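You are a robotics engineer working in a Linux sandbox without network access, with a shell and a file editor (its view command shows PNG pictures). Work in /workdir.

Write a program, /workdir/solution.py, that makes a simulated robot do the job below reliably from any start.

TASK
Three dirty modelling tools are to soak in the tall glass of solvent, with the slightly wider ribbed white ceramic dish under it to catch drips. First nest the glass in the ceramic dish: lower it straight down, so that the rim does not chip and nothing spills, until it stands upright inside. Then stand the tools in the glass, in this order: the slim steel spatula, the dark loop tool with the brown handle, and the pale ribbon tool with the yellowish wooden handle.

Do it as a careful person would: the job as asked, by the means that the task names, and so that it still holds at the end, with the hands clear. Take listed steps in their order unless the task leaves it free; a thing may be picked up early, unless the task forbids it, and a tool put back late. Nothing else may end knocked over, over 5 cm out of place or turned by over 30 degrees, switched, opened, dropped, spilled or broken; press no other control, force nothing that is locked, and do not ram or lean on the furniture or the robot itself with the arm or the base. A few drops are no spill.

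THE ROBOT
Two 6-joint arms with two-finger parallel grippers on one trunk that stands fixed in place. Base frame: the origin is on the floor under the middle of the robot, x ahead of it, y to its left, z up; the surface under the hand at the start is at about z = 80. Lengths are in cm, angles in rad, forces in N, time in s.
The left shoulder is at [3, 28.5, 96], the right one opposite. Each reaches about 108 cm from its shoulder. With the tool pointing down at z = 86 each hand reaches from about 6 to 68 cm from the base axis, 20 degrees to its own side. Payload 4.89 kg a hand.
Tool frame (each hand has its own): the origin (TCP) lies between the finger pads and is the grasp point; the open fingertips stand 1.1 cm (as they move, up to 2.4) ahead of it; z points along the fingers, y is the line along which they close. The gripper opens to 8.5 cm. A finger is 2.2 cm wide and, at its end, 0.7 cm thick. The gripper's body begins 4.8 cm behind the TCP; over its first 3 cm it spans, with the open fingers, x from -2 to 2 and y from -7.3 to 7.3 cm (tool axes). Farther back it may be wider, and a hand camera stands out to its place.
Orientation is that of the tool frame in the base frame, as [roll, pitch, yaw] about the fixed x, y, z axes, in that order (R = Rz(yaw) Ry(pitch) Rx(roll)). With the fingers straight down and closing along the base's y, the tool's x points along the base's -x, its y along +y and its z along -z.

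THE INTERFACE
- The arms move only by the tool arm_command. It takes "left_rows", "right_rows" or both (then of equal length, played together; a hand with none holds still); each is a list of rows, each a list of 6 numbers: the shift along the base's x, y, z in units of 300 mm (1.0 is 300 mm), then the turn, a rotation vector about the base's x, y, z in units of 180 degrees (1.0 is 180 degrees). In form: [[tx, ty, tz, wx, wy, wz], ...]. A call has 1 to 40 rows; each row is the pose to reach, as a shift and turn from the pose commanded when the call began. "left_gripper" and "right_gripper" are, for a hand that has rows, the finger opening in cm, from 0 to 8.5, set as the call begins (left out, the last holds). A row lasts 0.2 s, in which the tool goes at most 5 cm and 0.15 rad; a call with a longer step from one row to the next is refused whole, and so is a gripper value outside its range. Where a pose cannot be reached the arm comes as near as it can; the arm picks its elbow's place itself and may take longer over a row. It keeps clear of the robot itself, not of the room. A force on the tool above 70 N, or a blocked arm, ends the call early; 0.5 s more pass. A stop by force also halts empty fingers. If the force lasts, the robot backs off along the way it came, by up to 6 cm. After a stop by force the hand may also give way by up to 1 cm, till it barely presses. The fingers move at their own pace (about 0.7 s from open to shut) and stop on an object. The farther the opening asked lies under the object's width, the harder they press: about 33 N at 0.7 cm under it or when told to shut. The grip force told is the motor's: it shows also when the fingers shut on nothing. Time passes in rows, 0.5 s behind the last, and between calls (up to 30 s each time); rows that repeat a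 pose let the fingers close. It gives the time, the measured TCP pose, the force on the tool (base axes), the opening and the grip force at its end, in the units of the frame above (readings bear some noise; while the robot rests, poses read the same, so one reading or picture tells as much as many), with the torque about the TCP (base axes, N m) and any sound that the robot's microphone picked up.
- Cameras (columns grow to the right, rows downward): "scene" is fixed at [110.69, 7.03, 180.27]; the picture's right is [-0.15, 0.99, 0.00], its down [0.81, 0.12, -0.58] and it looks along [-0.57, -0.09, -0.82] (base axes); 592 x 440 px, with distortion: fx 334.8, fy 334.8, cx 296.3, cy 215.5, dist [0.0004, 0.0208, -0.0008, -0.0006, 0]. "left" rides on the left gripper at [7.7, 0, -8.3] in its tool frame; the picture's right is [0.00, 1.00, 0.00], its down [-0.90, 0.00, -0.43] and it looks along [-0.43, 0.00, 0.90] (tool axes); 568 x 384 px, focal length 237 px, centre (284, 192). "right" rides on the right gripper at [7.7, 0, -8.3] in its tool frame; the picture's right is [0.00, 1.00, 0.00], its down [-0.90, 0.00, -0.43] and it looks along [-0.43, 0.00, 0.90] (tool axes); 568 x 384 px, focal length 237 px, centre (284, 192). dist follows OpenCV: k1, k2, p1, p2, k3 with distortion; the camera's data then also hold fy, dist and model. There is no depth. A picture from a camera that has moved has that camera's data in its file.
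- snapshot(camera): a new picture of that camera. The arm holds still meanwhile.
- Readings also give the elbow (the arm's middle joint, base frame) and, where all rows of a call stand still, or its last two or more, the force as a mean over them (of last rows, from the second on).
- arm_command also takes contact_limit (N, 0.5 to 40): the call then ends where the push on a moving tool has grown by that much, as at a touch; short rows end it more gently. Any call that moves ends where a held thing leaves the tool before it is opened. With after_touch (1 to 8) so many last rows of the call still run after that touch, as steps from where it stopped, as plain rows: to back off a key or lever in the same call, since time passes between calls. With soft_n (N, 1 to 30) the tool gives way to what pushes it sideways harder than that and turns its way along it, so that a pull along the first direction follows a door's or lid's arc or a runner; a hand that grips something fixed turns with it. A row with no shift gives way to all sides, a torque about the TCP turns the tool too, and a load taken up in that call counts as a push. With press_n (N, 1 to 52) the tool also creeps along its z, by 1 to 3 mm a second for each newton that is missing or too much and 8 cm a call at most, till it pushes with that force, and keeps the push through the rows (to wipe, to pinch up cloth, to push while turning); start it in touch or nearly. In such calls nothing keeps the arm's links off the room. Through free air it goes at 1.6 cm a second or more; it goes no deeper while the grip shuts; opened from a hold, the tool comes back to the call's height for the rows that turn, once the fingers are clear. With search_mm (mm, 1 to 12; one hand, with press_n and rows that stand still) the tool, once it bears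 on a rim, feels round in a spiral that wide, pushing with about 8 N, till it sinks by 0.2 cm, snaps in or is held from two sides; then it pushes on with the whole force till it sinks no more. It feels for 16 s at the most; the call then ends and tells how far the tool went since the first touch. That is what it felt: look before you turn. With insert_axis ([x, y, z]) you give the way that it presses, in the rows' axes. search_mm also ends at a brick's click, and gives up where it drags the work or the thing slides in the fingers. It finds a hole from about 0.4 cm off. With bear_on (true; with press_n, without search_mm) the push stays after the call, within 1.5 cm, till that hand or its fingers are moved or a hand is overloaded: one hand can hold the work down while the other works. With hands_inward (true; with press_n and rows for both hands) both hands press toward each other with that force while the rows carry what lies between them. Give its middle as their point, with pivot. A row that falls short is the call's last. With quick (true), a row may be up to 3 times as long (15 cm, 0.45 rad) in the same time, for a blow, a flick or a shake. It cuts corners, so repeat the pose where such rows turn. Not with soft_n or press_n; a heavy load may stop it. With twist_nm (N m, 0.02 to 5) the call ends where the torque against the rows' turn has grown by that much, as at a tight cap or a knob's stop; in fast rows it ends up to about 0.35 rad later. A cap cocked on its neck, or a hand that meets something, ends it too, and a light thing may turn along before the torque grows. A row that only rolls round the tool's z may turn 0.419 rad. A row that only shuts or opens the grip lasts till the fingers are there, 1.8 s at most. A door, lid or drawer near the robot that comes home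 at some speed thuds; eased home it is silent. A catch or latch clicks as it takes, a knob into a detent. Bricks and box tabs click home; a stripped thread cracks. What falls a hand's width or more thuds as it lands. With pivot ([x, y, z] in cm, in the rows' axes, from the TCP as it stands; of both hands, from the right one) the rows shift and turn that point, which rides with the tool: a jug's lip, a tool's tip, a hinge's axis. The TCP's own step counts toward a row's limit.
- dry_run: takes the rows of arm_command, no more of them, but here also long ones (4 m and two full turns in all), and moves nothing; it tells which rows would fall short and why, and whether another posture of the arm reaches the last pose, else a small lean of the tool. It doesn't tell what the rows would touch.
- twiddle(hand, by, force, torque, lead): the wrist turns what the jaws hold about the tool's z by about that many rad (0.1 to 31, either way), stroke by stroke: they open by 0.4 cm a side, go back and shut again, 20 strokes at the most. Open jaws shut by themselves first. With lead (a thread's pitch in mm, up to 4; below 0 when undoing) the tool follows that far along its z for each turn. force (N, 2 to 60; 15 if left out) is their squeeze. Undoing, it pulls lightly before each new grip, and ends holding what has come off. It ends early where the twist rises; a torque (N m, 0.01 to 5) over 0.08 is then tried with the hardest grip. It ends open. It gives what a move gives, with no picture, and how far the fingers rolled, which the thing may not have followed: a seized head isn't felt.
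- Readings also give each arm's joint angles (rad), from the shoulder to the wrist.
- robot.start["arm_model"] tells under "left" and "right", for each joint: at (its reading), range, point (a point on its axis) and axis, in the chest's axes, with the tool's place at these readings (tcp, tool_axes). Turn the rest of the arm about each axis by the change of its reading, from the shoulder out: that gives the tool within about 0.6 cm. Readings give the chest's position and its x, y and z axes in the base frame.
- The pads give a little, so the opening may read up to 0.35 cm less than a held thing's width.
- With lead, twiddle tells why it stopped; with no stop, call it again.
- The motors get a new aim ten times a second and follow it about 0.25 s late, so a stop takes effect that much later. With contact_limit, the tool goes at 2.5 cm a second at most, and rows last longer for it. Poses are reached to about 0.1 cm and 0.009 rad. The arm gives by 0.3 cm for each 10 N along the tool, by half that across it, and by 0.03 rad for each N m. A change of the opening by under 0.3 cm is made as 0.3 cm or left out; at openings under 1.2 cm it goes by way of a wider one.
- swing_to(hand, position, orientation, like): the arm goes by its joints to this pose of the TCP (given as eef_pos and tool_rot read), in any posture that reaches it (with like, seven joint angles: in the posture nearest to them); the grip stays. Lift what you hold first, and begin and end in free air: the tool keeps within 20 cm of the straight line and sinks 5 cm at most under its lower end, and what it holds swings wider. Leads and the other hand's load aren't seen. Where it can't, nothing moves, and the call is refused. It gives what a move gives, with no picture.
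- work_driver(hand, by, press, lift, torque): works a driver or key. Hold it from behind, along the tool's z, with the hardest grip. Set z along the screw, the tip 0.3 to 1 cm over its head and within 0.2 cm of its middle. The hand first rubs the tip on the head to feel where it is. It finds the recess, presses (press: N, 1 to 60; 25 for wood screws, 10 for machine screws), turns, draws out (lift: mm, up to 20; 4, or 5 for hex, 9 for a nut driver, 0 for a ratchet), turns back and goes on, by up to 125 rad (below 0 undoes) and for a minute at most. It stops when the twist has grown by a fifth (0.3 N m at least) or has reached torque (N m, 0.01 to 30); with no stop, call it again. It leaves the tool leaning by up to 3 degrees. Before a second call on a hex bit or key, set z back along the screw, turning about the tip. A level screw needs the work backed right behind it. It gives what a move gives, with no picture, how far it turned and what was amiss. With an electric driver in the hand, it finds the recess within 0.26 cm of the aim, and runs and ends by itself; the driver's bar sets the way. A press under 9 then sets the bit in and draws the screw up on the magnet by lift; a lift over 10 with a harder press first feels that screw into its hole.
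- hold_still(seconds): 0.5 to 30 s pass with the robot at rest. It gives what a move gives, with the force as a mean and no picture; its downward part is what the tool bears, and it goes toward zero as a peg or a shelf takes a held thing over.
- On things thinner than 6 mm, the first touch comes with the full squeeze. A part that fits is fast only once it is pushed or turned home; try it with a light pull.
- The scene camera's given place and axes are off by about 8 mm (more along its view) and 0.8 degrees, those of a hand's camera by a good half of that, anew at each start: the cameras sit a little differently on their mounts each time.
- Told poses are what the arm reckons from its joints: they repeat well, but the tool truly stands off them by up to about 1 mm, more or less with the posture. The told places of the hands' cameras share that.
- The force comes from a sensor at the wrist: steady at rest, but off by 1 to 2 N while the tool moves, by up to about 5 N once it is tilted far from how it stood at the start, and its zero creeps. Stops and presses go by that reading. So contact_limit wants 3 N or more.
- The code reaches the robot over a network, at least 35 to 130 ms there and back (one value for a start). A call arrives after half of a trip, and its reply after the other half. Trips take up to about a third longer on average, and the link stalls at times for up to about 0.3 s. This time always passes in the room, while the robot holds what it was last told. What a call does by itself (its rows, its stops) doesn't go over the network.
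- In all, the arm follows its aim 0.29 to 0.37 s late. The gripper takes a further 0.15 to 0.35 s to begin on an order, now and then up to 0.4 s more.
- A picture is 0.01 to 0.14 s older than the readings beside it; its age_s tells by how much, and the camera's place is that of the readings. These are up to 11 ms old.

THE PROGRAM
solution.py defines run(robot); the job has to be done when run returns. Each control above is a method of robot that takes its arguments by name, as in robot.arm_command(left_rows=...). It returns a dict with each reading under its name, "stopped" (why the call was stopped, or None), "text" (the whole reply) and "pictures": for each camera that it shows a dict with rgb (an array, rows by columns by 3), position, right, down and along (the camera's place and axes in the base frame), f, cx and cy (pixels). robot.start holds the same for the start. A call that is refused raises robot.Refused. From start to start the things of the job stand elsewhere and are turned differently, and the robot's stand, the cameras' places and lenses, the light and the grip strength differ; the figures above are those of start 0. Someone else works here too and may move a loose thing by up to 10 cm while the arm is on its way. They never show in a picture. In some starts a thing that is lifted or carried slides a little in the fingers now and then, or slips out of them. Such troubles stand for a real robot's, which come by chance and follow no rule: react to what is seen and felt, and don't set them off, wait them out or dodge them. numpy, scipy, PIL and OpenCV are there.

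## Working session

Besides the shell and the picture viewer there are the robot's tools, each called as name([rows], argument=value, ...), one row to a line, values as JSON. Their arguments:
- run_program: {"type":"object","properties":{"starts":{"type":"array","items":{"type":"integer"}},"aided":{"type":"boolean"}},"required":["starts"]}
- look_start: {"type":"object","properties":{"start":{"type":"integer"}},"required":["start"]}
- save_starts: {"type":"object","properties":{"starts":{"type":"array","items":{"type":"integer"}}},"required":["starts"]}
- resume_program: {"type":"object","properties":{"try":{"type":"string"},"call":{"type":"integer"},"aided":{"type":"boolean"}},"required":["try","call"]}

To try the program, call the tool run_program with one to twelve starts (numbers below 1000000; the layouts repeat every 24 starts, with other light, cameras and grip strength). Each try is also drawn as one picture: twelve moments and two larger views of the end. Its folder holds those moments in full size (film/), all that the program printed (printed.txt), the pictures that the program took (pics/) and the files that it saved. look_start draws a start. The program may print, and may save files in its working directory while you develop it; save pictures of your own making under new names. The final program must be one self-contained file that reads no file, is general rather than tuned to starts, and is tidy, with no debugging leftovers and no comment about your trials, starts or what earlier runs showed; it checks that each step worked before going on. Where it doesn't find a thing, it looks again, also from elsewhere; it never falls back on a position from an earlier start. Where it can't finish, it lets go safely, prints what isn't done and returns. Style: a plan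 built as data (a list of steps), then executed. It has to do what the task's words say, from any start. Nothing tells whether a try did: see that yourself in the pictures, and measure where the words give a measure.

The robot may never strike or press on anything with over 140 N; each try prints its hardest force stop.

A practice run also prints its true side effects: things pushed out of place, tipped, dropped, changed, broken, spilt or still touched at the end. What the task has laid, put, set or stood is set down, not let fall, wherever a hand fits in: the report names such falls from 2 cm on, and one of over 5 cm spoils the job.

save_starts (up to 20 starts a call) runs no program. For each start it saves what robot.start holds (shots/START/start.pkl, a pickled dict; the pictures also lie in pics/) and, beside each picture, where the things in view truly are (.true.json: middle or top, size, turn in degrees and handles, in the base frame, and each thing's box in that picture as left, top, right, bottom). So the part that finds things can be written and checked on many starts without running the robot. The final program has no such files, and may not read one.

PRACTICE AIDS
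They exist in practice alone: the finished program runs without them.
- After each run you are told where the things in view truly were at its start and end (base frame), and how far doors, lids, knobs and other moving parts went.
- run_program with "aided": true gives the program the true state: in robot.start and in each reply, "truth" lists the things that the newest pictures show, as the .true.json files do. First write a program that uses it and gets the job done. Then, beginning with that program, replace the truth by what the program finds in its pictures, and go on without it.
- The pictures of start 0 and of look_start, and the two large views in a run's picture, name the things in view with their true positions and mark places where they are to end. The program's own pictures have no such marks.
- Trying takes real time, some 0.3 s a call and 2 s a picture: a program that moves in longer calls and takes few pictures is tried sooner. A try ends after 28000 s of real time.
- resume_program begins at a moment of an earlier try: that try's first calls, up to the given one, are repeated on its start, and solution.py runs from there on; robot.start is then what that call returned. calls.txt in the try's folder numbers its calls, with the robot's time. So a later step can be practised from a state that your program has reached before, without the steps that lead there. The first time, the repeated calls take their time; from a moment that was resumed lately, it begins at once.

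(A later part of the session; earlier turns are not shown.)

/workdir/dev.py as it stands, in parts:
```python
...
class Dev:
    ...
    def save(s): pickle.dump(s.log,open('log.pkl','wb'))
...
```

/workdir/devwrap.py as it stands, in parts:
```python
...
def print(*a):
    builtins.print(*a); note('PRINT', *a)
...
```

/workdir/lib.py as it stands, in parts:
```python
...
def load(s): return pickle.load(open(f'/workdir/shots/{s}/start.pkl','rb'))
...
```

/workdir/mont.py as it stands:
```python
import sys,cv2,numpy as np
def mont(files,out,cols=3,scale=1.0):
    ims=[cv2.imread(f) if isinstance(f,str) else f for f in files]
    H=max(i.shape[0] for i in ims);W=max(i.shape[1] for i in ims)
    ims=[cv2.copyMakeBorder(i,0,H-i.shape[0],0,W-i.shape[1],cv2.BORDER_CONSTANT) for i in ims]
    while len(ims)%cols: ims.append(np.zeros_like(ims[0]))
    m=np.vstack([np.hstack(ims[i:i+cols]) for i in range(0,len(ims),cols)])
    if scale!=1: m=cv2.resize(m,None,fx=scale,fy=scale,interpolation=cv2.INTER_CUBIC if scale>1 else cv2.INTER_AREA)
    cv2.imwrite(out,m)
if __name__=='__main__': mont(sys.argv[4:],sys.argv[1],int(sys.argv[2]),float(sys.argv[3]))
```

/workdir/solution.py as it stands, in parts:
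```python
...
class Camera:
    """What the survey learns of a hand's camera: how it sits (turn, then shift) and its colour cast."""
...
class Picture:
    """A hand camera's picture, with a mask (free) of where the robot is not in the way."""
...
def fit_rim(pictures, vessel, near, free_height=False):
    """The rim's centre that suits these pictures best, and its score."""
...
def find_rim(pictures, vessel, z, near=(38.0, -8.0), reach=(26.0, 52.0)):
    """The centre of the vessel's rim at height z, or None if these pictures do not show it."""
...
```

View /workdir/runs/035_start1014/film.png

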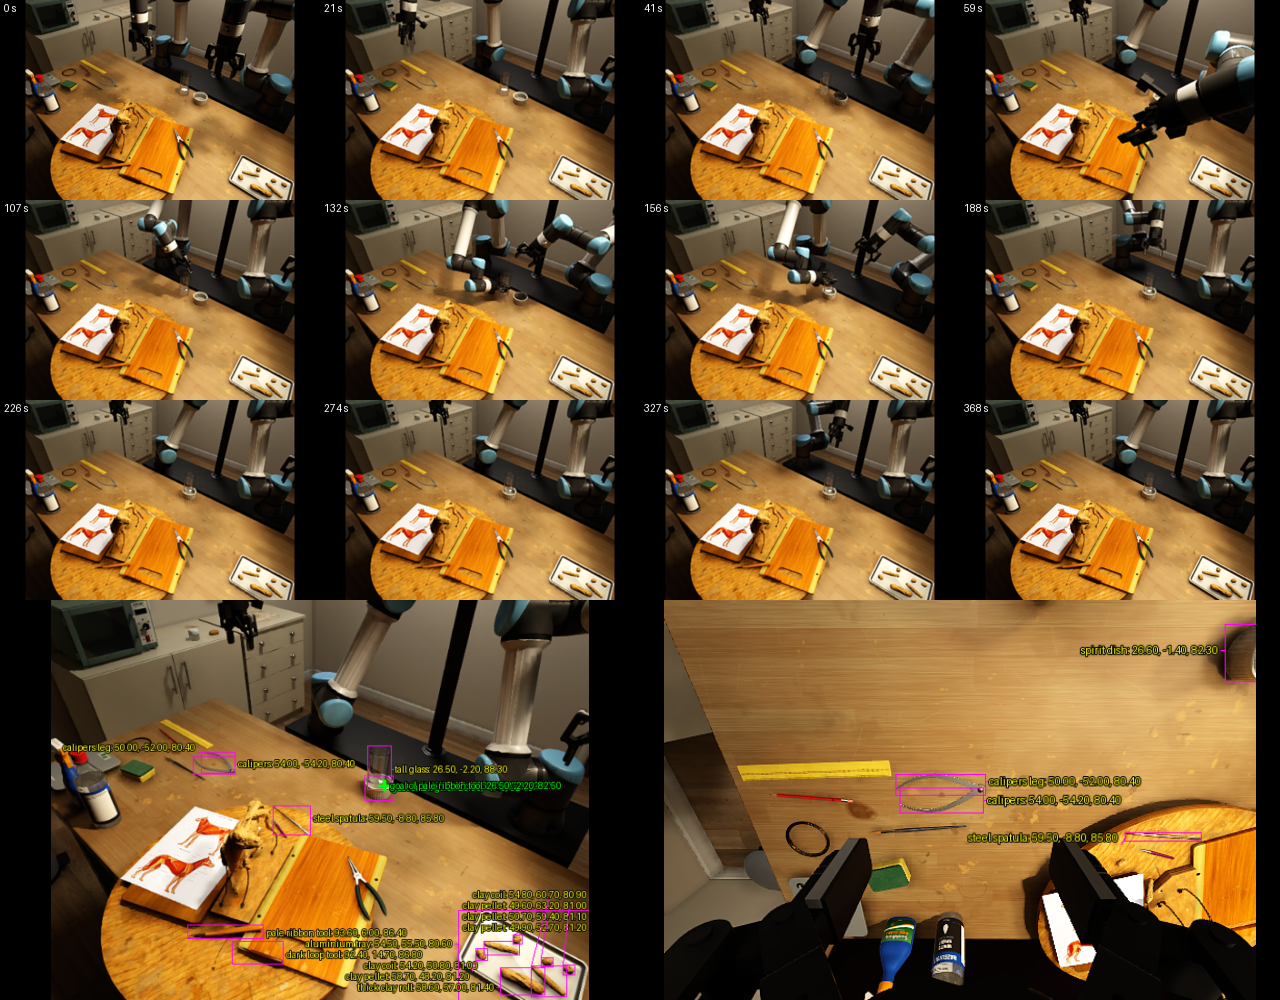

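View /workdir/v/a.png

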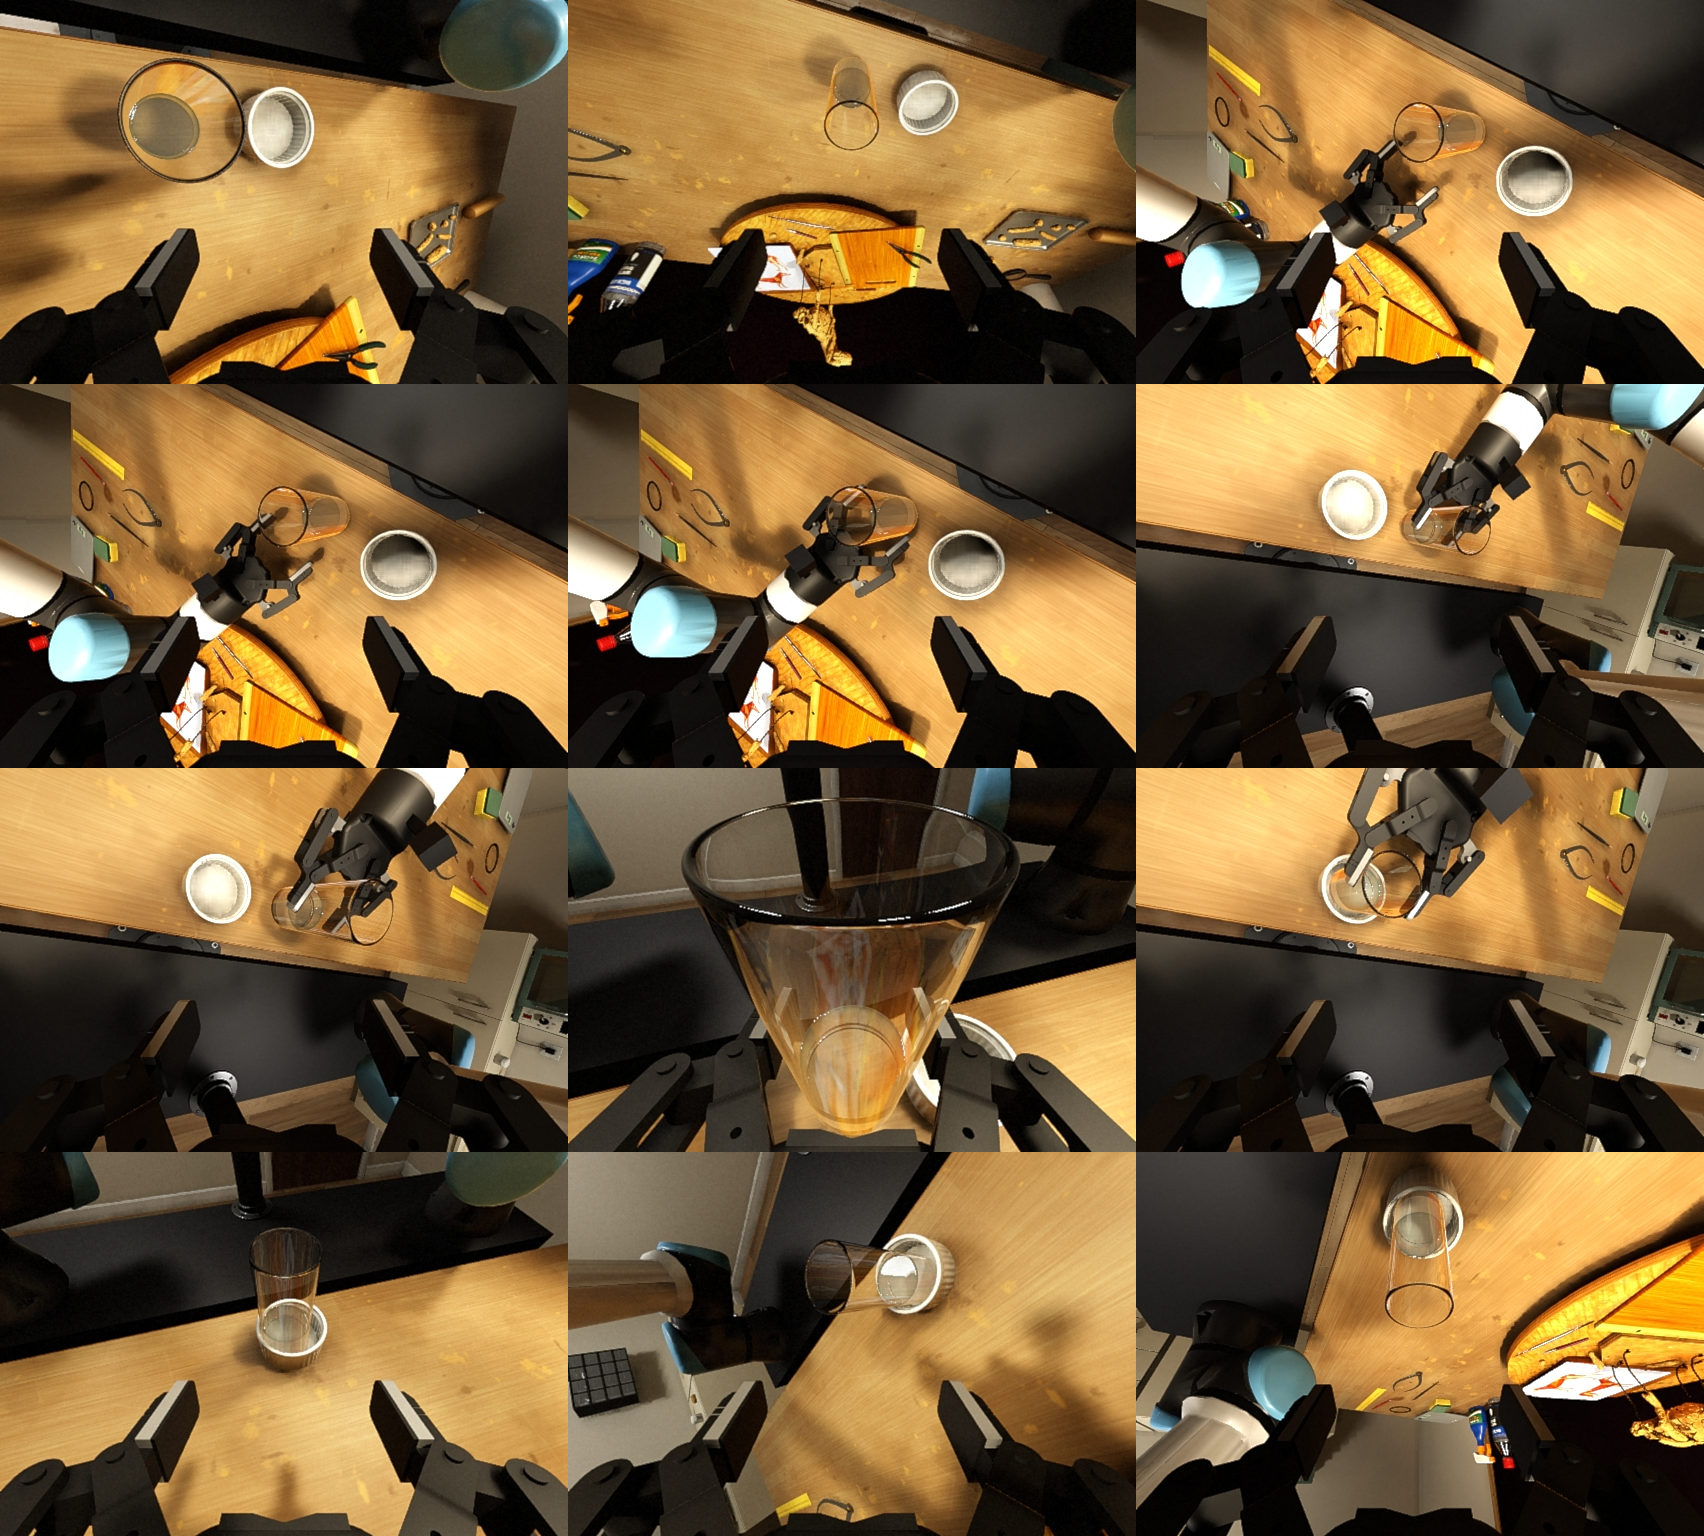

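```bash
cd /workdir && cat > t51.py <<'EOF'
import json, sys, numpy as np
from PIL import Image
import solution as S
def pic(path, cam=None):
    d = json.load(open(path + ".json")); d["rgb"] = np.array(Image.open(path + ".png").convert("RGB"))
    return S.Picture(cam or S.Camera(), d, np.array([[0, 0, 0, 0.1]]))
if __name__ == "__main__":
    R = "runs/035_start1014/pics/"
    print(open(R + "102_left.json").read())
    for name, near in ("098_left", (26.5, -2.3)), ("102_left", (26.6, 7.0)):
        p = pic(R + name)
        for z in np.arange(94, 104, 0.5):
            rim = S.find_rim([p], S.GLASS, z, np.array(near), (4, 4))
            if rim is not None: print(name, z, np.round(rim, 2), round(S.fit_rim([p], S.GLASS, rim)[1], 2))
    im = Image.open(R + "102_left.png").crop((140, 0, 400, 200)).resize((1040, 800), Image.LANCZOS); im.save("v/b.png")
EOF
python t51.py
```

```text
{"position": [22.68, 16.82, 117.33], "right": [0.2215, -0.8169, 0.5324], "down": [-0.9697, -0.1263, 0.2095], "along": [-0.1039, -0.5627, -0.8201], "f": 237.3, "cx": 284.0, "cy": 192.0, "age_s": 0.027}
098_left 101.5 [ 26.62  -3.51 101.5 ] 0.59
098_left 102.0 [ 26.55  -2.66 102.  ] 0.72
098_left 102.5 [ 26.62  -1.97 102.5 ] 0.65
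098_left 103.0 [ 26.49  -1.33 103.  ] 0.69
098_left 103.5 [ 26.55  -0.62 103.5 ] 0.52
102_left 94.5 [26.93  6.41 94.5 ] 0.68
102_left 95.0 [26.87  6.64 95.  ] 0.87
102_left 95.5 [26.72  6.88 95.5 ] 0.81
102_left 96.0 [26.57  6.99 96.  ] 0.58
```

View /workdir/v/b.png

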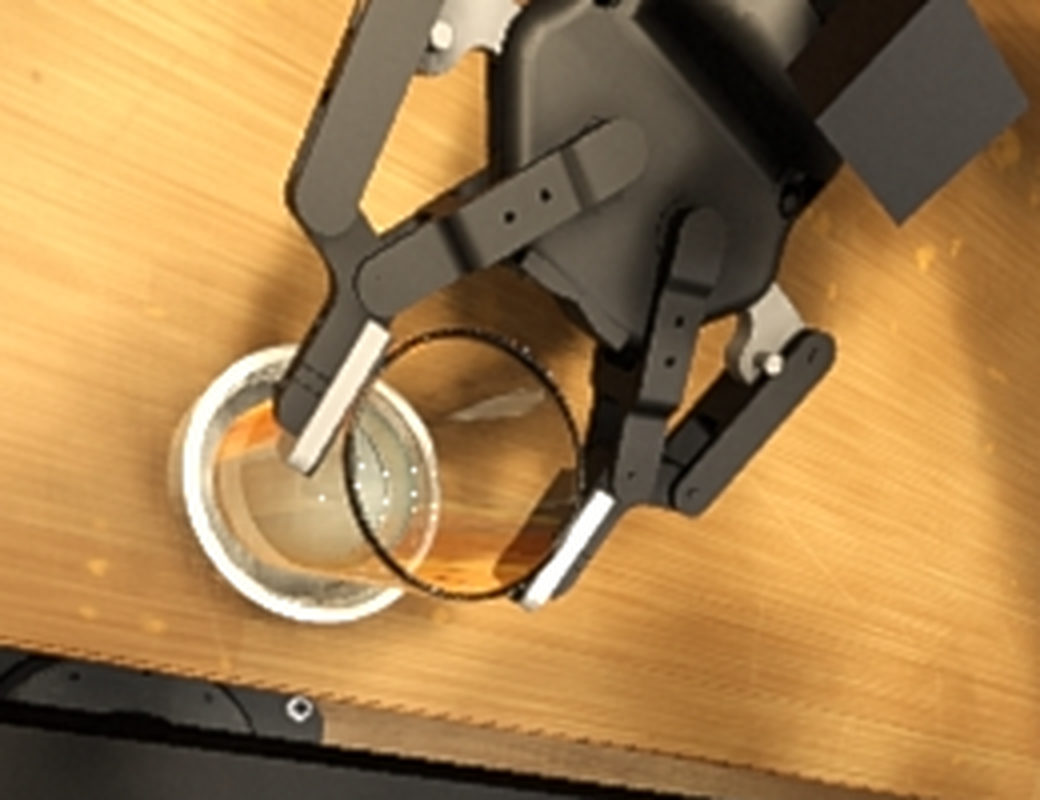

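```bash
cd /workdir && cat runs/035_start1019/printed.txt; ls runs/035_start1019/pics/*.png | xargs -n1 basename | tr '\n' ' '; cat src/f_tool.py
```

```text
Trying to stand the dark loop tool in the glass: stopped in row 9 (left hand): the held thing left the tool; the commanded pose is now the measured one.
Trying to stand the dark loop tool in the glass: the fingers did not close on the dark loop tool.
Trying to stand the dark loop tool in the glass: the fingers did not close on the dark loop tool.
Trying to stand the dark loop tool in the glass: the fingers did not close on the dark loop tool.
Trying to stand the dark loop tool in the glass: the fingers did not close on the dark loop tool.
Trying to stand the dark loop tool in the glass: the fingers did not close on the dark loop tool.
Trying to stand the dark loop tool in the glass: the fingers did not close on the dark loop tool.
Trying to stand the dark loop tool in the glass: the fingers did not close on the dark loop tool.
Trying to stand the dark loop tool in the glass: the fingers did not close on the dark loop tool.
Not done: stand the dark loop tool in the glass; stand the pale ribbon tool in the glass.
000_left.png 000_right.png 000_scene.png 004_right.png 006_right.png 008_right.png 011_right.png 013_right.png 015_right.png 018_right.png 020_right.png 023_right.png 025_right.png 028_right.png 030_right.png 032_right.png 036_left.png 038_left.png 041_left.png 043_left.png 046_left.png 048_left.png 050_left.png 053_left.png 055_left.png 057_left.png 060_left.png 062_left.png 064_left.png 067_left.png 069_left.png 072_left.png 074_left.png 078_right.png 080_right.png 086_left.png 088_left.png 090_left.png 094_left.png 098_left.png 099_right.png 101_left.png 110_right.png 112_right.png 115_right.png 117_right.png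 119_right.png 122_right.png 124_right.png 126_right.png 131_right.png 133_right.png 142_left.png 145_right.png 146_left.png 159_right.png 161_right.png 164_right.png 166_right.png 168_right.png 172_left.png 174_left.png 176_left.png 179_left.png 181_left.png 183_left.png 187_left.png 189_left.png 198_left.png 200_left.png 202_left.png 206_left.png 208_left.png 218_left.png 220_left.png 222_left.png 226_left.png 228_left.png 238_left.png 240_left.png 242_left.png 245_left.png 248_left.png 257_left.png 260_left.png 262_left.png 265_left.png 267_left.png 277_left.png 279_left.png 281_left.png 285_left.png 287_left.png 296_left.png 299_left.png 301_left.png 304_left.png 306_left.png 316_left.png 318_left.png 320_left.png 323_left.png 326_left.png 335_left.png 337_left.png 339_left.png 343_left.png 345_left.png 

# ---------------------------------------------------------------- finding the tools

@dataclass(frozen=True)
class Finish:
    """A surface's tone and its tolerances. Yellowness fades with the light; a rare finish is not seen near by."""
    tone: tuple
    tolerance: tuple
    fading: float = 0.0
    rare: bool = False

    def match(self, tones):
        off = tones - np.float32(self.tone)
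        off[..., 2] -= self.fading * off[..., 0]
        off /= np.float32(self.tolerance)
        return 1 / (1 + 0.25 * np.einsum("...k,...k", off, off) ** 2)


@dataclass(frozen=True)
class Part:
    """A stretch of a tool, measured from its butt. With a weight below 0 it must not look like this."""
    start: float
    length: int
    radius: float
    finish: Finish
    weight: float


@dataclass(frozen=True)
class Tool:
    name: str
    length: float
    handle: float         # its length
    parts: tuple
    sure: float           # a score that no other thing reaches
    grips: tuple          # where it may be held, from the butt, best first
    lean: float           # the hand's best lean for that, in degrees
    widths: tuple         # least and greatest opening while it is held
    firm: tuple           # the same for a grip out of which it can neither roll nor be squeezed
    release: float        # the opening that lets it go
    tip_radius: float
    two_ended: bool = False
    oval: bool = False
    blurred_parts: tuple = ()         # how it looks from afar, where that differs
    wire: tuple = ()                  # the corners of a flat wire loop: from the butt, off the axis
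    held_parts: tuple = ()            # its outline where it hangs from the hand, in any light
    standing_parts: tuple = ()        # how its upper end looks where it stands in the glass
    standing_sure: float = 0.0        # a score that the glass does not reach without it


ANY = Finish((5.5, 0.2, 0.2), (9, 9, 9))
STEEL = Finish((5.8, 0.08, 0.08), (9, 0.08, 0.08), rare=True)
BROWN = Finish((5.05, 0.45, 0.115), (0.65, 0.11, 0.042), 0.05, rare=True)
BLURRED_BROWN = Finish((4.95, 0.47, 0.17), (0.5, 0.07, 0.05), rare=True)
PALE_WOOD = Finish((5.85, 0.31, 0.26), (1.0, 0.065, 0.05))
DULL_METAL = Finish((5.5, 0.22, 0.18), (1.1, 0.2, 0.1))
FERRULE = Finish((4.7, 0.35, 0.18), (0.9, 0.18, 0.1))
DARK = Finish((4.0, 0.4, 0.1), (0.9, 0.4, 0.2))
UPRIGHT_BROWN = Finish((4.8, 0.40, 0.15), (0.9, 0.17, 0.08))
UPRIGHT_WOOD = Finish((5.4, 0.41, 0.23), (1.3, 0.11, 0.08))

SPATULA = Tool(
    "steel spatula", 16.0, 16.0,
    (Part(0.0, 5, 0.25, STEEL, 0.3), Part(5.0, 6, 0.25, STEEL, 0.4), Part(11.0, 5, 0.25, STEEL, 0.3),
     Part(-1.2, 1, 0.25, STEEL, -0.6), Part(16.2, 1, 0.25, STEEL, -0.6)),
    sure=0.62, grips=(5.0, 4.3), lean=56, widths=(0.2, 0.9), firm=(0.45, 0.9), release=1.25, tip_radius=0.45,
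    two_ended=True,
    held_parts=(Part(6.0, 6, 0.25, ANY, 0.3), Part(12.0, 3, 0.3, ANY, 0.3), Part(14.9, 1, 0.25, ANY, 0.4),
                Part(16.1, 1, 0.25, ANY, -0.8)),
    standing_parts=(Part(0.1, 2, 0.25, ANY, 0.5), Part(2.6, 5, 0.25, ANY, 0.5), Part(-1.4, 1, 0.25, ANY, -0.7)),
    standing_sure=0.52)
LOOP_TOOL = Tool(
    "dark loop tool", 11.1, 7.05,
    (Part(0.05, 3, 0.42, BROWN, 0.35), Part(3.05, 4, 0.42, BROWN, 0.4), Part(7.4, 1, 0.17, DULL_METAL, 0.25),
     Part(-1.2, 1, 0.42, BROWN, -0.7), Part(9.0, 1, 0.42, BROWN, -0.7), Part(11.3, 2, 0.2, ANY, -0.4)),
    sure=0.44, grips=(1.4, 1.9), lean=66, widths=(0.35, 1.2), firm=(0.68, 1.0), release=1.35, tip_radius=0.9,
    blurred_parts=(Part(0.05, 3, 0.42, BLURRED_BROWN, 0.45), Part(3.05, 4, 0.42, BLURRED_BROWN, 0.55),
                   Part(-1.2, 1, 0.42, BLURRED_BROWN, -0.7), Part(8.6, 1, 0.42, BLURRED_BROWN, -0.7)),
    held_parts=(Part(3.0, 3, 0.42, DARK, 0.35), Part(6.0, 1, 0.42, DARK, 0.45), Part(7.3, 1, 0.17, ANY, 0.2),
                Part(7.2, 1, 0.42, DARK, -0.8), Part(9.7, 2, 0.42, ANY, -0.5)),
    standing_parts=(Part(0.1, 3, 0.42, UPRIGHT_BROWN, 0.6), Part(3.1, 3, 0.42, ANY, 0.4),
                    Part(-1.4, 1, 0.42, ANY, -0.7)),
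    standing_sure=0.48,
    wire=((9.7, 0.3), (10.7, 0.85), (11.0, 0.6), (11.0, -0.6), (10.7, -0.85), (9.7, -0.3)))
RIBBON_TOOL = Tool(
    "pale ribbon tool", 15.9, 12.5,
    (Part(0.3, 7, 0.63, PALE_WOOD, 0.35), Part(7.5, 5, 0.46, PALE_WOOD, 0.3), Part(12.7, 2, 0.3, FERRULE, 0.35),
     Part(-1.1, 1, 0.6, PALE_WOOD, -0.2), Part(11.4, 1, 0.3, FERRULE, -0.6), Part(15.4, 1, 0.3, FERRULE, -0.5)),
    sure=0.53, grips=(2.0, 3.0, 4.0), lean=54, widths=(0.45, 1.7), firm=(0.72, 0.9), release=1.9, tip_radius=0.4,
    oval=True,
    held_parts=(Part(4.5, 4, 0.6, ANY, 0.3), Part(8.5, 4, 0.45, ANY, 0.3), Part(13.6, 1, 0.3, DARK, 0.4),
                Part(14.8, 1, 0.3, DARK, -0.6), Part(16.0, 1, 0.3, ANY, -0.5)),
    standing_parts=(Part(0.1, 3, 0.63, UPRIGHT_WOOD, 0.6), Part(3.1, 4, 0.63, ANY, 0.4),
                    Part(-1.4, 1, 0.63, ANY, -0.7)),
    standing_sure=0.45)

TONE_STEPS = np.float32([0.15, 0.03, 0.03])       # differences in tone that just catch the eye
USUAL_LIGHT, DEEP_SHADE = 5.8, 4.6
TOP_CELL = 0.2


def across(radius):
    """Where to sample across a rod: the ground near by, its flank, three places on it, and so on out."""
    half = np.array([0.5 * radius, radius + 0.25, radius + 1.1])
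    return np.r_[-half[::-1], 0.0, half]


def rod_evidence(tones, finish):
    """How much seven tones taken across a rod (first axis) look like one, from 0 to 1."""
    left, on, right = tones[1], (tones[2] + tones[3] + tones[4]) / 3, tones[5]
    offset, span = (on - left) / TONE_STEPS, (right - left) / TONE_STEPS
    share = np.clip(np.einsum("...k,...k", offset, span) / (np.einsum("...k,...k", span, span) + 1e-3), 0, 1)
    offset -= share[..., None] * span
    contrast = np.einsum("...k,...k", offset, offset) ** 0.75
    evidence = contrast / (contrast + 2.0)
    if not finish.rare:
        return evidence * finish.match(on)
    alike = [finish.match(tone) for tone in (tones[0], *tones[2:5], tones[6])]
    return (evidence * (alike[1] + 2 * alike[2] + alike[3]) / 4
            * (1 - np.maximum(alike[0], alike[4]) + 0.55 * np.minimum(alike[0], alike[4])))


def tool_score(parts, evidences):
    score = 1.0
    for part, evidence in zip(parts, evidences):
        score = score * ((evidence + 0.02) ** part.weight if part.weight > 0 else 1 + part.weight * evidence)
    return score


@dataclass(frozen=True)
class Rod:
    """Where a tool is: its butt, the direction from there to its tip, and how well that was seen."""
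    tool: Tool
    butt: np.ndarray
    axis: np.ndarray
    score: float = 0.0

    def at(self, distance):
        return self.butt + np.multiply.outer(distance, self.axis)

    @property
    def middle(self):
        return self.at(self.tool.length / 2)

    @property
    def tip(self):
        return self.at(self.tool.length)

    @property
    def on_table(self):
        return self.middle[2] < TABLE_Z + 1.2

    def swung(self, pivot, angle):
        """The tool turned about the upright through a place on it."""
        axis = turn(UP * angle) @ self.axis
        return replace(self, butt=self.at(pivot) - pivot * axis, axis=axis)

    def reversed(self):
        """The tool the other way round, with its handle where it was."""
        return replace(self, butt=self.at(self.tool.handle), axis=-self.axis)

    def carried(self, p, R):
        """From a hand's frame into the room."""
        return replace(self, butt=p + R @ self.butt, axis=R @ self.axis)

    def seen_from(self, p, R):
        """From the room into a hand's frame."""
        return replace(self, butt=(self.butt - p) @ R, axis=self.axis @ R)

    def balls(self, count=16):
        stations = np.linspace(0.3, self.tool.length - self.tool.tip_radius, count)
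        solid = [part for part in self.tool.parts if part.weight > 0]
        radii = np.interp(stations, [part.start + part.length / 2 for part in solid], [part.radius for part in solid])
        return np.column_stack([self.at(stations), np.r_[radii[:-1], self.tool.tip_radius]])


def rod_scores(pictures, tool, butts, axes, parts=()):
    """How well the pictures show the tool (or these parts for it) at each of these places, from 0 to 1."""
    parts = parts or tool.parts
    sums, counts = np.zeros((2, len(parts), len(butts)))
    for picture in pictures:
        sides = unit(np.cross(axes, butts + axes * tool.length / 2 - picture.position))[:, None, None]
        for index, part in enumerate(parts):
            stations = part.start + np.arange(part.length)[:, None] + [0.17, 0.5, 0.83]
            line = butts[:, None, None] + stations[..., None] * axes[:, None, None]
            tones, seen = picture.sample(picture.tones, line + np.multiply.outer(across(part.radius), sides))
            tones = tones.mean(axis=3)
            seen = seen[1:-1].all(axis=(0, 3)) & (tones[..., 0].max(axis=0) > DEEP_SHADE)
            weights = np.where(seen, 1.0, 0.25)
            evidence = np.where(seen, rod_evidence(tones, part.finish), 0.15)
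            sums[index] += np.sum(weights * evidence, axis=1)
            counts[index] += weights.sum(axis=1)
    return tool_score(parts, sums / counts)


def fit_rod(pictures, rod, side, pivot, steps, parts=()):
    """Refine a rod. The steps: along it, toward side, across both, and turns about pivot toward the last two."""
    frame = aimed(rod.axis, side).T[[2, 0, 1]]

    def places(x):
        axes = unit(rod.axis + x[:, 3:] @ frame[1:])
        return rod.at(pivot) + x[:, :3] @ frame - pivot * axes, axes

    def score(x):
        return rod_scores(pictures, rod.tool, *places(x), parts)

    best = climb(score, np.zeros(5), steps)[None]
    butts, axes = places(best)
    return Rod(rod.tool, butts[0], axes[0], float(score(best)[0]))


def laid_on(bench, rod):
    """The rod, given from above, resting on the ground under it."""
    stations = np.linspace(0, rod.tool.length, 16)
    slope, level = np.polyfit(stations, bench.height(rod.at(stations)), 1)
    return replace(rod, butt=np.r_[rod.butt[:2], level + 0.35], axis=unit(np.r_[unit(rod.axis[:2]), slope]))


def top_view(pictures, bench, low, high):
    """The pictures blended into one view from straight above, and the place of each of its cells."""
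    grid = level_grid(low, high, TOP_CELL)
    grid[..., 2] = bench.height(grid) + 0.35
    total, weights = np.zeros(grid.shape, np.float32), np.zeros(grid.shape[:2], np.float32)
    for picture in pictures:
        tones, seen = picture.sample(picture.tones, grid)
        coarse = grid[2::5, 2::5]
        offsets = picture.position - coarse
        sharpness = bench.in_sight(picture.position, coarse) * (offsets[..., 2] / np.sum(offsets ** 2, axis=-1)) ** 4
        weight = cv2.resize(np.float32(1e6 * sharpness), seen.shape[::-1]) * seen
        weight *= cv2.blur(np.float32(weight > 0), (15, 15)) ** 4
        lit = np.float32(seen & (tones[..., 0] > DEEP_SHADE))
        tones[..., 0] -= cv2.blur((tones[..., 0] - USUAL_LIGHT) * lit, (61, 61)) / (cv2.blur(lit, (61, 61)) + 0.2)
        total += tones * weight[..., None]
        weights += weight
    roughness = cv2.morphologyEx(np.float32(grid[..., 2]), cv2.MORPH_GRADIENT, np.ones((7, 7)))
    usable = (weights > 1e-3) & (roughness < 1.8) & bench.covers(grid)
    return np.where(usable[..., None], total / (weights[..., None] + 1e-9), np.nan).astype(np.float32), grid


def distinct(rods, count):
    """The best rods, without those that repeat a better one."""
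    kept = []
    for rod in sorted(rods, key=lambda rod: -rod.score):
        if all(np.linalg.norm(rod.at(3.5) - better.at(3.5)) > 3 and np.linalg.norm(rod.middle - better.middle) > 3
               for better in kept):
            kept.append(rod)
    return kept[:count]


def shifted(image, right, down):
    """The image as seen so many cm farther right and down."""
    return cv2.warpAffine(image, np.float32([[1, 0, -right / TOP_CELL], [0, 1, -down / TOP_CELL]]), image.shape[1::-1])


def row_evidence(image, radius, finish):
    """How much each place in an image of tones looks like a rod that lies along its rows."""
    return np.hstack([np.nan_to_num(rod_evidence([shifted(band, 0, w) for w in across(radius)], finish))
                      for band in np.array_split(image, 1 + image.size // 250000, axis=1)])


def lying_candidates(view, grid, tool, count, blurred):
    """The likeliest places of the tool in a top view, best first."""
    parts = blurred and tool.blurred_parts or tool.parts
    middle, found = np.array(view.shape[1::-1]) / 2, []
    for azimuth in np.radians(np.arange(0, 180, 2.5)):
        axes = np.column_stack([heading(azimuth)[1::-1], heading(azimuth + np.pi / 2)[1::-1]])
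        size = np.int32(2 * middle @ np.abs(axes))
        to_view = np.column_stack([axes, middle - axes @ size / 2])
        turned = cv2.warpAffine(view, to_view, size, flags=cv2.INTER_LINEAR | cv2.WARP_INVERSE_MAP,
                                borderValue=(np.nan,) * 3)
        turned = cv2.filter2D(turned, -1, np.full((1, round(1 / TOP_CELL)), TOP_CELL))
        pieces = {key: row_evidence(turned, *key) for key in {(part.radius, part.finish) for part in parts}}
        for way in (1,) if tool.two_ended else (1, -1):
            score = tool_score(parts, [
                shifted(cv2.blur(pieces[part.radius, part.finish], (round(part.length / TOP_CELL) - 4, 1)),
                        way * (part.start + part.length / 2), 0) for part in parts])
            for _ in range(count):
                _, best, _, (column, row) = cv2.minMaxLoc(score)
                cv2.circle(score, (column, row), round(3 / TOP_CELL), 0, -1)
                butt = grid[0, 0] + TOP_CELL * np.r_[(to_view @ [column, row, 1])[::-1], 0]
                found.append(Rod(tool, butt, way * heading(azimuth), best))
    return distinct(found, count)


def supported(bench, tool, butts, axes):
    """How believable it is that the tool rests there, neither sunk into the ground nor floating, from 0 to 1."""
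    points = butts[:, None] + np.linspace(0, tool.length, 6)[:, None] * axes[:, None]
    ground = bench.height(points[:, :, None] + 3.0 * SPOKES[::6])
    sunk = (ground.min(axis=-1) - points[..., 2]).max(axis=-1)
    afloat = (points[..., 2] - ground.max(axis=-1)).min(axis=-1) - 0.9
    return 1 / (1 + np.maximum(0, np.maximum(sunk, afloat)) ** 2)


def in_depth(pictures, bench, picture, rod):
    """Slide a rod's ends along one picture's rays to where all the pictures agree best."""
    heights = np.arange(TABLE_Z + 0.3, TABLE_Z + 9.5, 0.3)
    butts, tips = (picture.on_level(picture.project(end), z.ravel())
                   for end, z in zip((rod.butt, rod.tip), np.meshgrid(heights, heights)))
    axes = unit(tips - butts)
    butts = (butts + tips - axes * rod.tool.length) / 2
    scores = rod_scores(pictures, rod.tool, butts, axes) * supported(bench, rod.tool, butts, axes)
    best = np.argmax(scores - 0.1 * np.abs(axes[:, 2]))
    return Rod(rod.tool, butts[best], axes[best], scores[best])


def spotted(pictures, bench, tool, centre, reach):
    """Likely places of a tool round centre, on the table or on what stands there, each seen in one picture."""
    low, high = centre[:2] - reach, centre[:2] + reach
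    ground = bench.height(level_grid(low, high, 1.0))
    raised = ground > TABLE_Z + 3
    levels = [np.median(ground[part]) + 0.4 for part in (raised, ~raised) if part.mean() > 0.03]
    rods = []
    for picture, level in itertools.product(pictures, levels):
        grid = level_grid(low, high, TOP_CELL, level)
        tones, seen = picture.sample(picture.tones, grid)
        tones[~seen] = np.nan
        blurred = np.linalg.norm(picture.position - centre) > 30
        rods += [in_depth(pictures, bench, picture, rod) for rod in lying_candidates(tones, grid, tool, 2, blurred)]
    return rods


def wire_score(pictures, rod):
    """How well the pictures show the tool's wire loop at the rod's tip, however it is rolled, from 0 to 1."""
    frame, corners = aimed(rod.axis, UP).T, np.array(rod.tool.wire)
    starts, ends = corners[:-1:2], corners[1::2]
    marks = starts + np.linspace(0, 1, 5)[:, None, None] * (ends - starts)

    def score(x):
        spread = np.cos(x[:, 3:]) * frame[1] + np.sin(x[:, 3:]) * frame[0]
        planes = np.stack(np.broadcast_arrays(rod.axis, spread), axis=1)[:, None]
        points = (rod.butt + x[:, :3] @ frame)[:, None, None] + marks @ planes
        total = 0
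        for picture in pictures:
            flanks = 0.22 * unit(np.cross((ends - starts) @ planes, points - picture.position))
            tones, seen = picture.sample(picture.tones, np.array([points - flanks, points, points + flanks]))
            left, on, right = tones[..., 0]
            ridge = np.maximum(on - np.maximum(left, right), np.minimum(left, right) - on)
            total = total + (np.tanh(np.maximum(ridge, 0) / 0.12) * seen.all(axis=0)).mean(axis=1)
        return np.prod(total / len(pictures) + 0.02, axis=1) ** (1 / len(starts))

    return float(score(climb(score, np.zeros(4), (0.1, 0.1, 0.12, 0.12))[None])[0])


def refined(pictures, rod):
    """The rod fitted in all its freedoms, whichever way round suits the pictures better."""
    def fit(start):
        found = fit_rod(pictures, start, np.cross(UP, start.axis), 4.0, (0.25, 0.15, 0.2, 0.025, 0.035))
        return replace(found, score=found.score * (0.5 + wire_score(pictures, found))) if rod.tool.wire else found

    rod = fit(rod)
    return rod if rod.tool.two_ended else max(rod, fit(rod.reversed()), key=lambda option: option.score)


def standing_in(pictures, rim, tools):
    """The places of these tools in the glass, each with its tip on the floor, leaning on the wall or on another."""
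    depth = GLASS.height - GLASS.floor
    tips = level_grid((-2.4, -2.4), (2.5, 2.5), 0.6, -depth).reshape(-1, 3)
    tips = tips[np.linalg.norm(tips[:, :2], axis=1) < GLASS_BORE - 0.3]
    found = {}
    for tool in sorted(tools, key=lambda tool: -tool.parts[0].radius):
        rests = np.vstack([(GLASS_BORE - tool.parts[0].radius) * SPOKES, 1.6 * SPOKES[::3], 0.7 * SPOKES[::8]])
        rests += UP * min(0.0, tool.length - 0.3 - depth)
        axes = unit(tips[:, None] - rests).reshape(-1, 3)
        butts = rim + np.repeat(tips, len(rests), axis=0) - tool.length * axes
        scores = rod_scores(pictures, tool, butts, axes, tool.standing_parts)
        for rod in found.values():
            apart = np.linalg.norm(np.cross((butts + np.multiply.outer([1, 5], axes)) - rod.butt, rod.axis), axis=-1)
            scores *= apart.mean(axis=0) > rod.tool.parts[0].radius + tool.parts[0].radius
        best = np.argmax(scores)
        found[tool] = fit_rod(pictures, Rod(tool, butts[best], axes[best]), heading(0), 2.0,
                              (0.15, 0.1, 0.1, 0.015, 0.015), tool.standing_parts)
    return found


def in_fingers(pictures, held, grip, p, R):
    """A held rod (in the hand's frame) as the pictures show it, in case it has slid or swung in the fingers."""
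    slides, swings = (part.reshape(-1, 1) for part in np.meshgrid(np.arange(-2, 2.1, 0.2), np.arange(-1.3, 0.4, 0.02)))
    axes = turn(swings * [0, 1, 0]) @ held.axis
    butts = held.at(grip) + (slides - grip) * axes
    scores = rod_scores(pictures, held.tool, p + butts @ R.T, axes @ R.T, held.tool.held_parts)
    best = np.argmax(scores * (0.75 + 0.25 / (1 + slides ** 2 + (swings / 0.1) ** 2)).ravel())
    rod = Rod(held.tool, butts[best], axes[best]).carried(p, R)
    return fit_rod(pictures, rod, R[:, 1], grip, (0, 0.05, 0, 0.01, 0), held.tool.held_parts).seen_from(p, R)
```

View /workdir/runs/035_start1019/film.png

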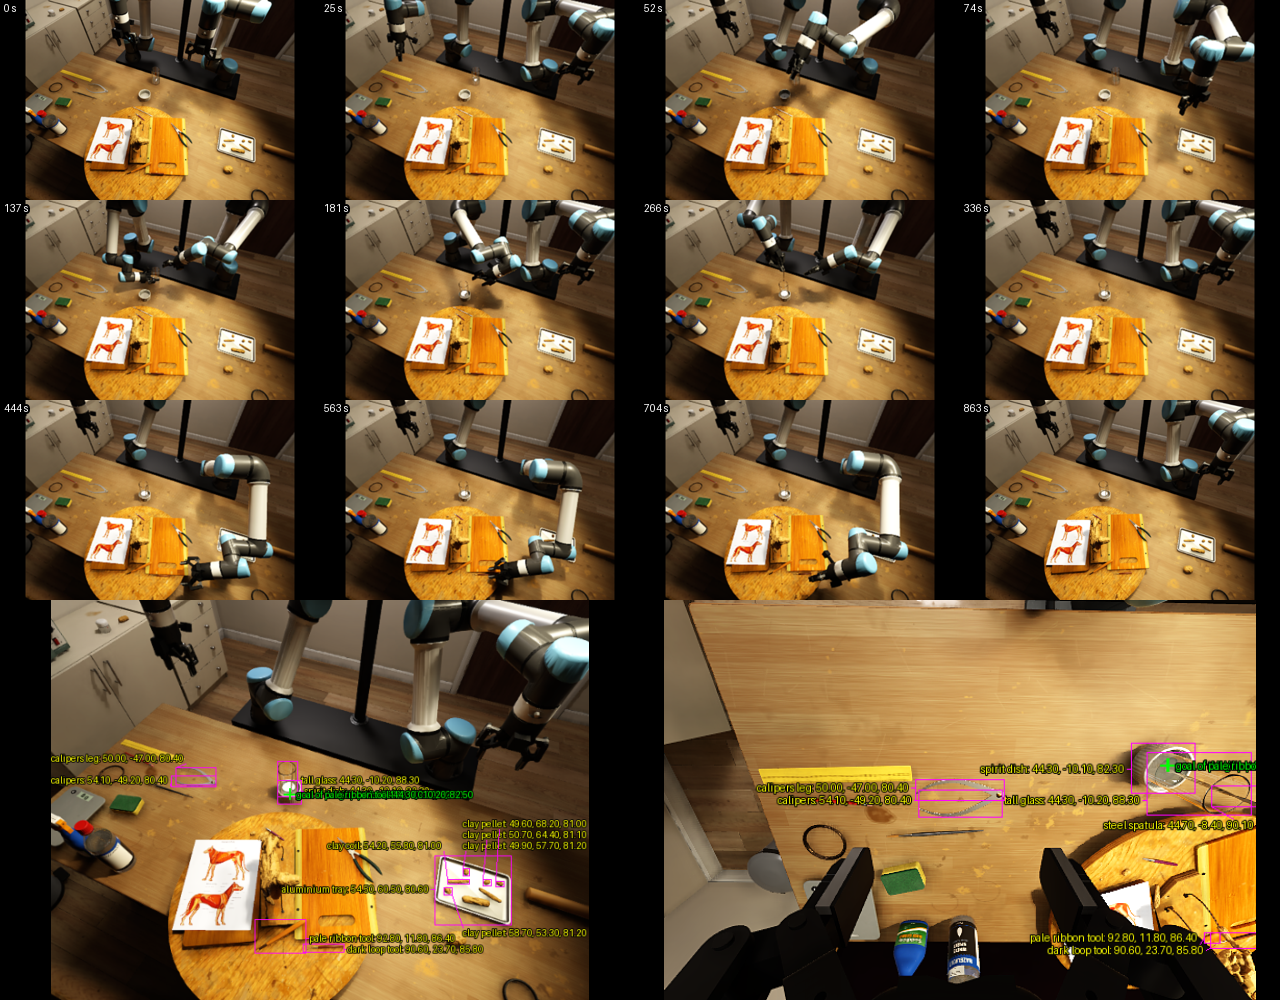

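```bash
cd /workdir && R=runs/035_start1019/pics; python mont.py v/a.png 3 1.0 $R/172_left.png $R/179_left.png $R/187_left.png $R/189_left.png $R/198_left.png $R/200_left.png $R/202_left.png $R/206_left.png $R/208_left.png $R/226_left.png $R/228_left.png $R/248_left.png; sed -n 135,215p runs/035_start1019/calls.txt | tr '\n' ';'
```

```text
135 314.4 s arm_command;136 314.5 s snapshot;137 318.2 s arm_command;138 318.3 s snapshot;139 322.4 s arm_command;140 322.5 s snapshot;141 336.1 s arm_command;142 340.5 s arm_command;143 340.6 s snapshot;144 345.0 s arm_command;145 345.0 s snapshot;146 348.0 s arm_command;147 348.1 s snapshot;148 361.5 s arm_command;149 361.6 s snapshot;150 367.2 s arm_command;151 367.3 s snapshot;152 373.4 s arm_command;153 373.5 s snapshot;154 389.0 s arm_command;155 392.0 s arm_command;156 392.1 s snapshot;157 396.1 s arm_command;158 396.2 s snapshot;159 397.8 s arm_command;160 400.8 s arm_command;161 403.3 s arm_command;162 405.7 s arm_command;163 411.7 s arm_command;164 414.9 s arm_command;165 420.6 s arm_command;166 420.8 s snapshot;167 426.4 s arm_command;168 426.5 s snapshot;169 430.4 s arm_command;170 430.5 s snapshot;171 444.4 s arm_command;172 447.4 s arm_command;173 447.4 s snapshot;174 451.0 s arm_command;175 451.1 s snapshot;176 452.7 s arm_command;177 454.2 s arm_command;178 457.0 s arm_command;179 459.7 s arm_command;180 462.3 s arm_command;181 468.1 s arm_command;182 470.9 s arm_command;183 476.7 s arm_command;184 476.8 s snapshot;185 482.4 s arm_command;186 482.6 s snapshot;187 486.4 s arm_command;188 486.5 s snapshot;189 502.4 s arm_command;190 505.4 s arm_command;191 505.5 s snapshot;192 508.9 s arm_command;193 509.0 s snapshot;194 510.8 s arm_command;195 512.3 s arm_command;196 515.1 s arm_command;197 517.7 s arm_command;198 519.9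 s arm_command;199 525.5 s arm_command;200 528.3 s arm_command;201 534.1 s arm_command;202 534.2 s snapshot;203 539.8 s arm_command;204 539.9 s snapshot;205 543.7 s arm_command;206 543.8 s snapshot;207 556.2 s arm_command;208 559.0 s arm_command;209 559.1 s snapshot;210 562.9 s arm_command;211 563.0 s snapshot;212 564.9 s arm_command;213 566.3 s arm_command;214 568.9 s arm_command;215 571.4 s arm_command;
```

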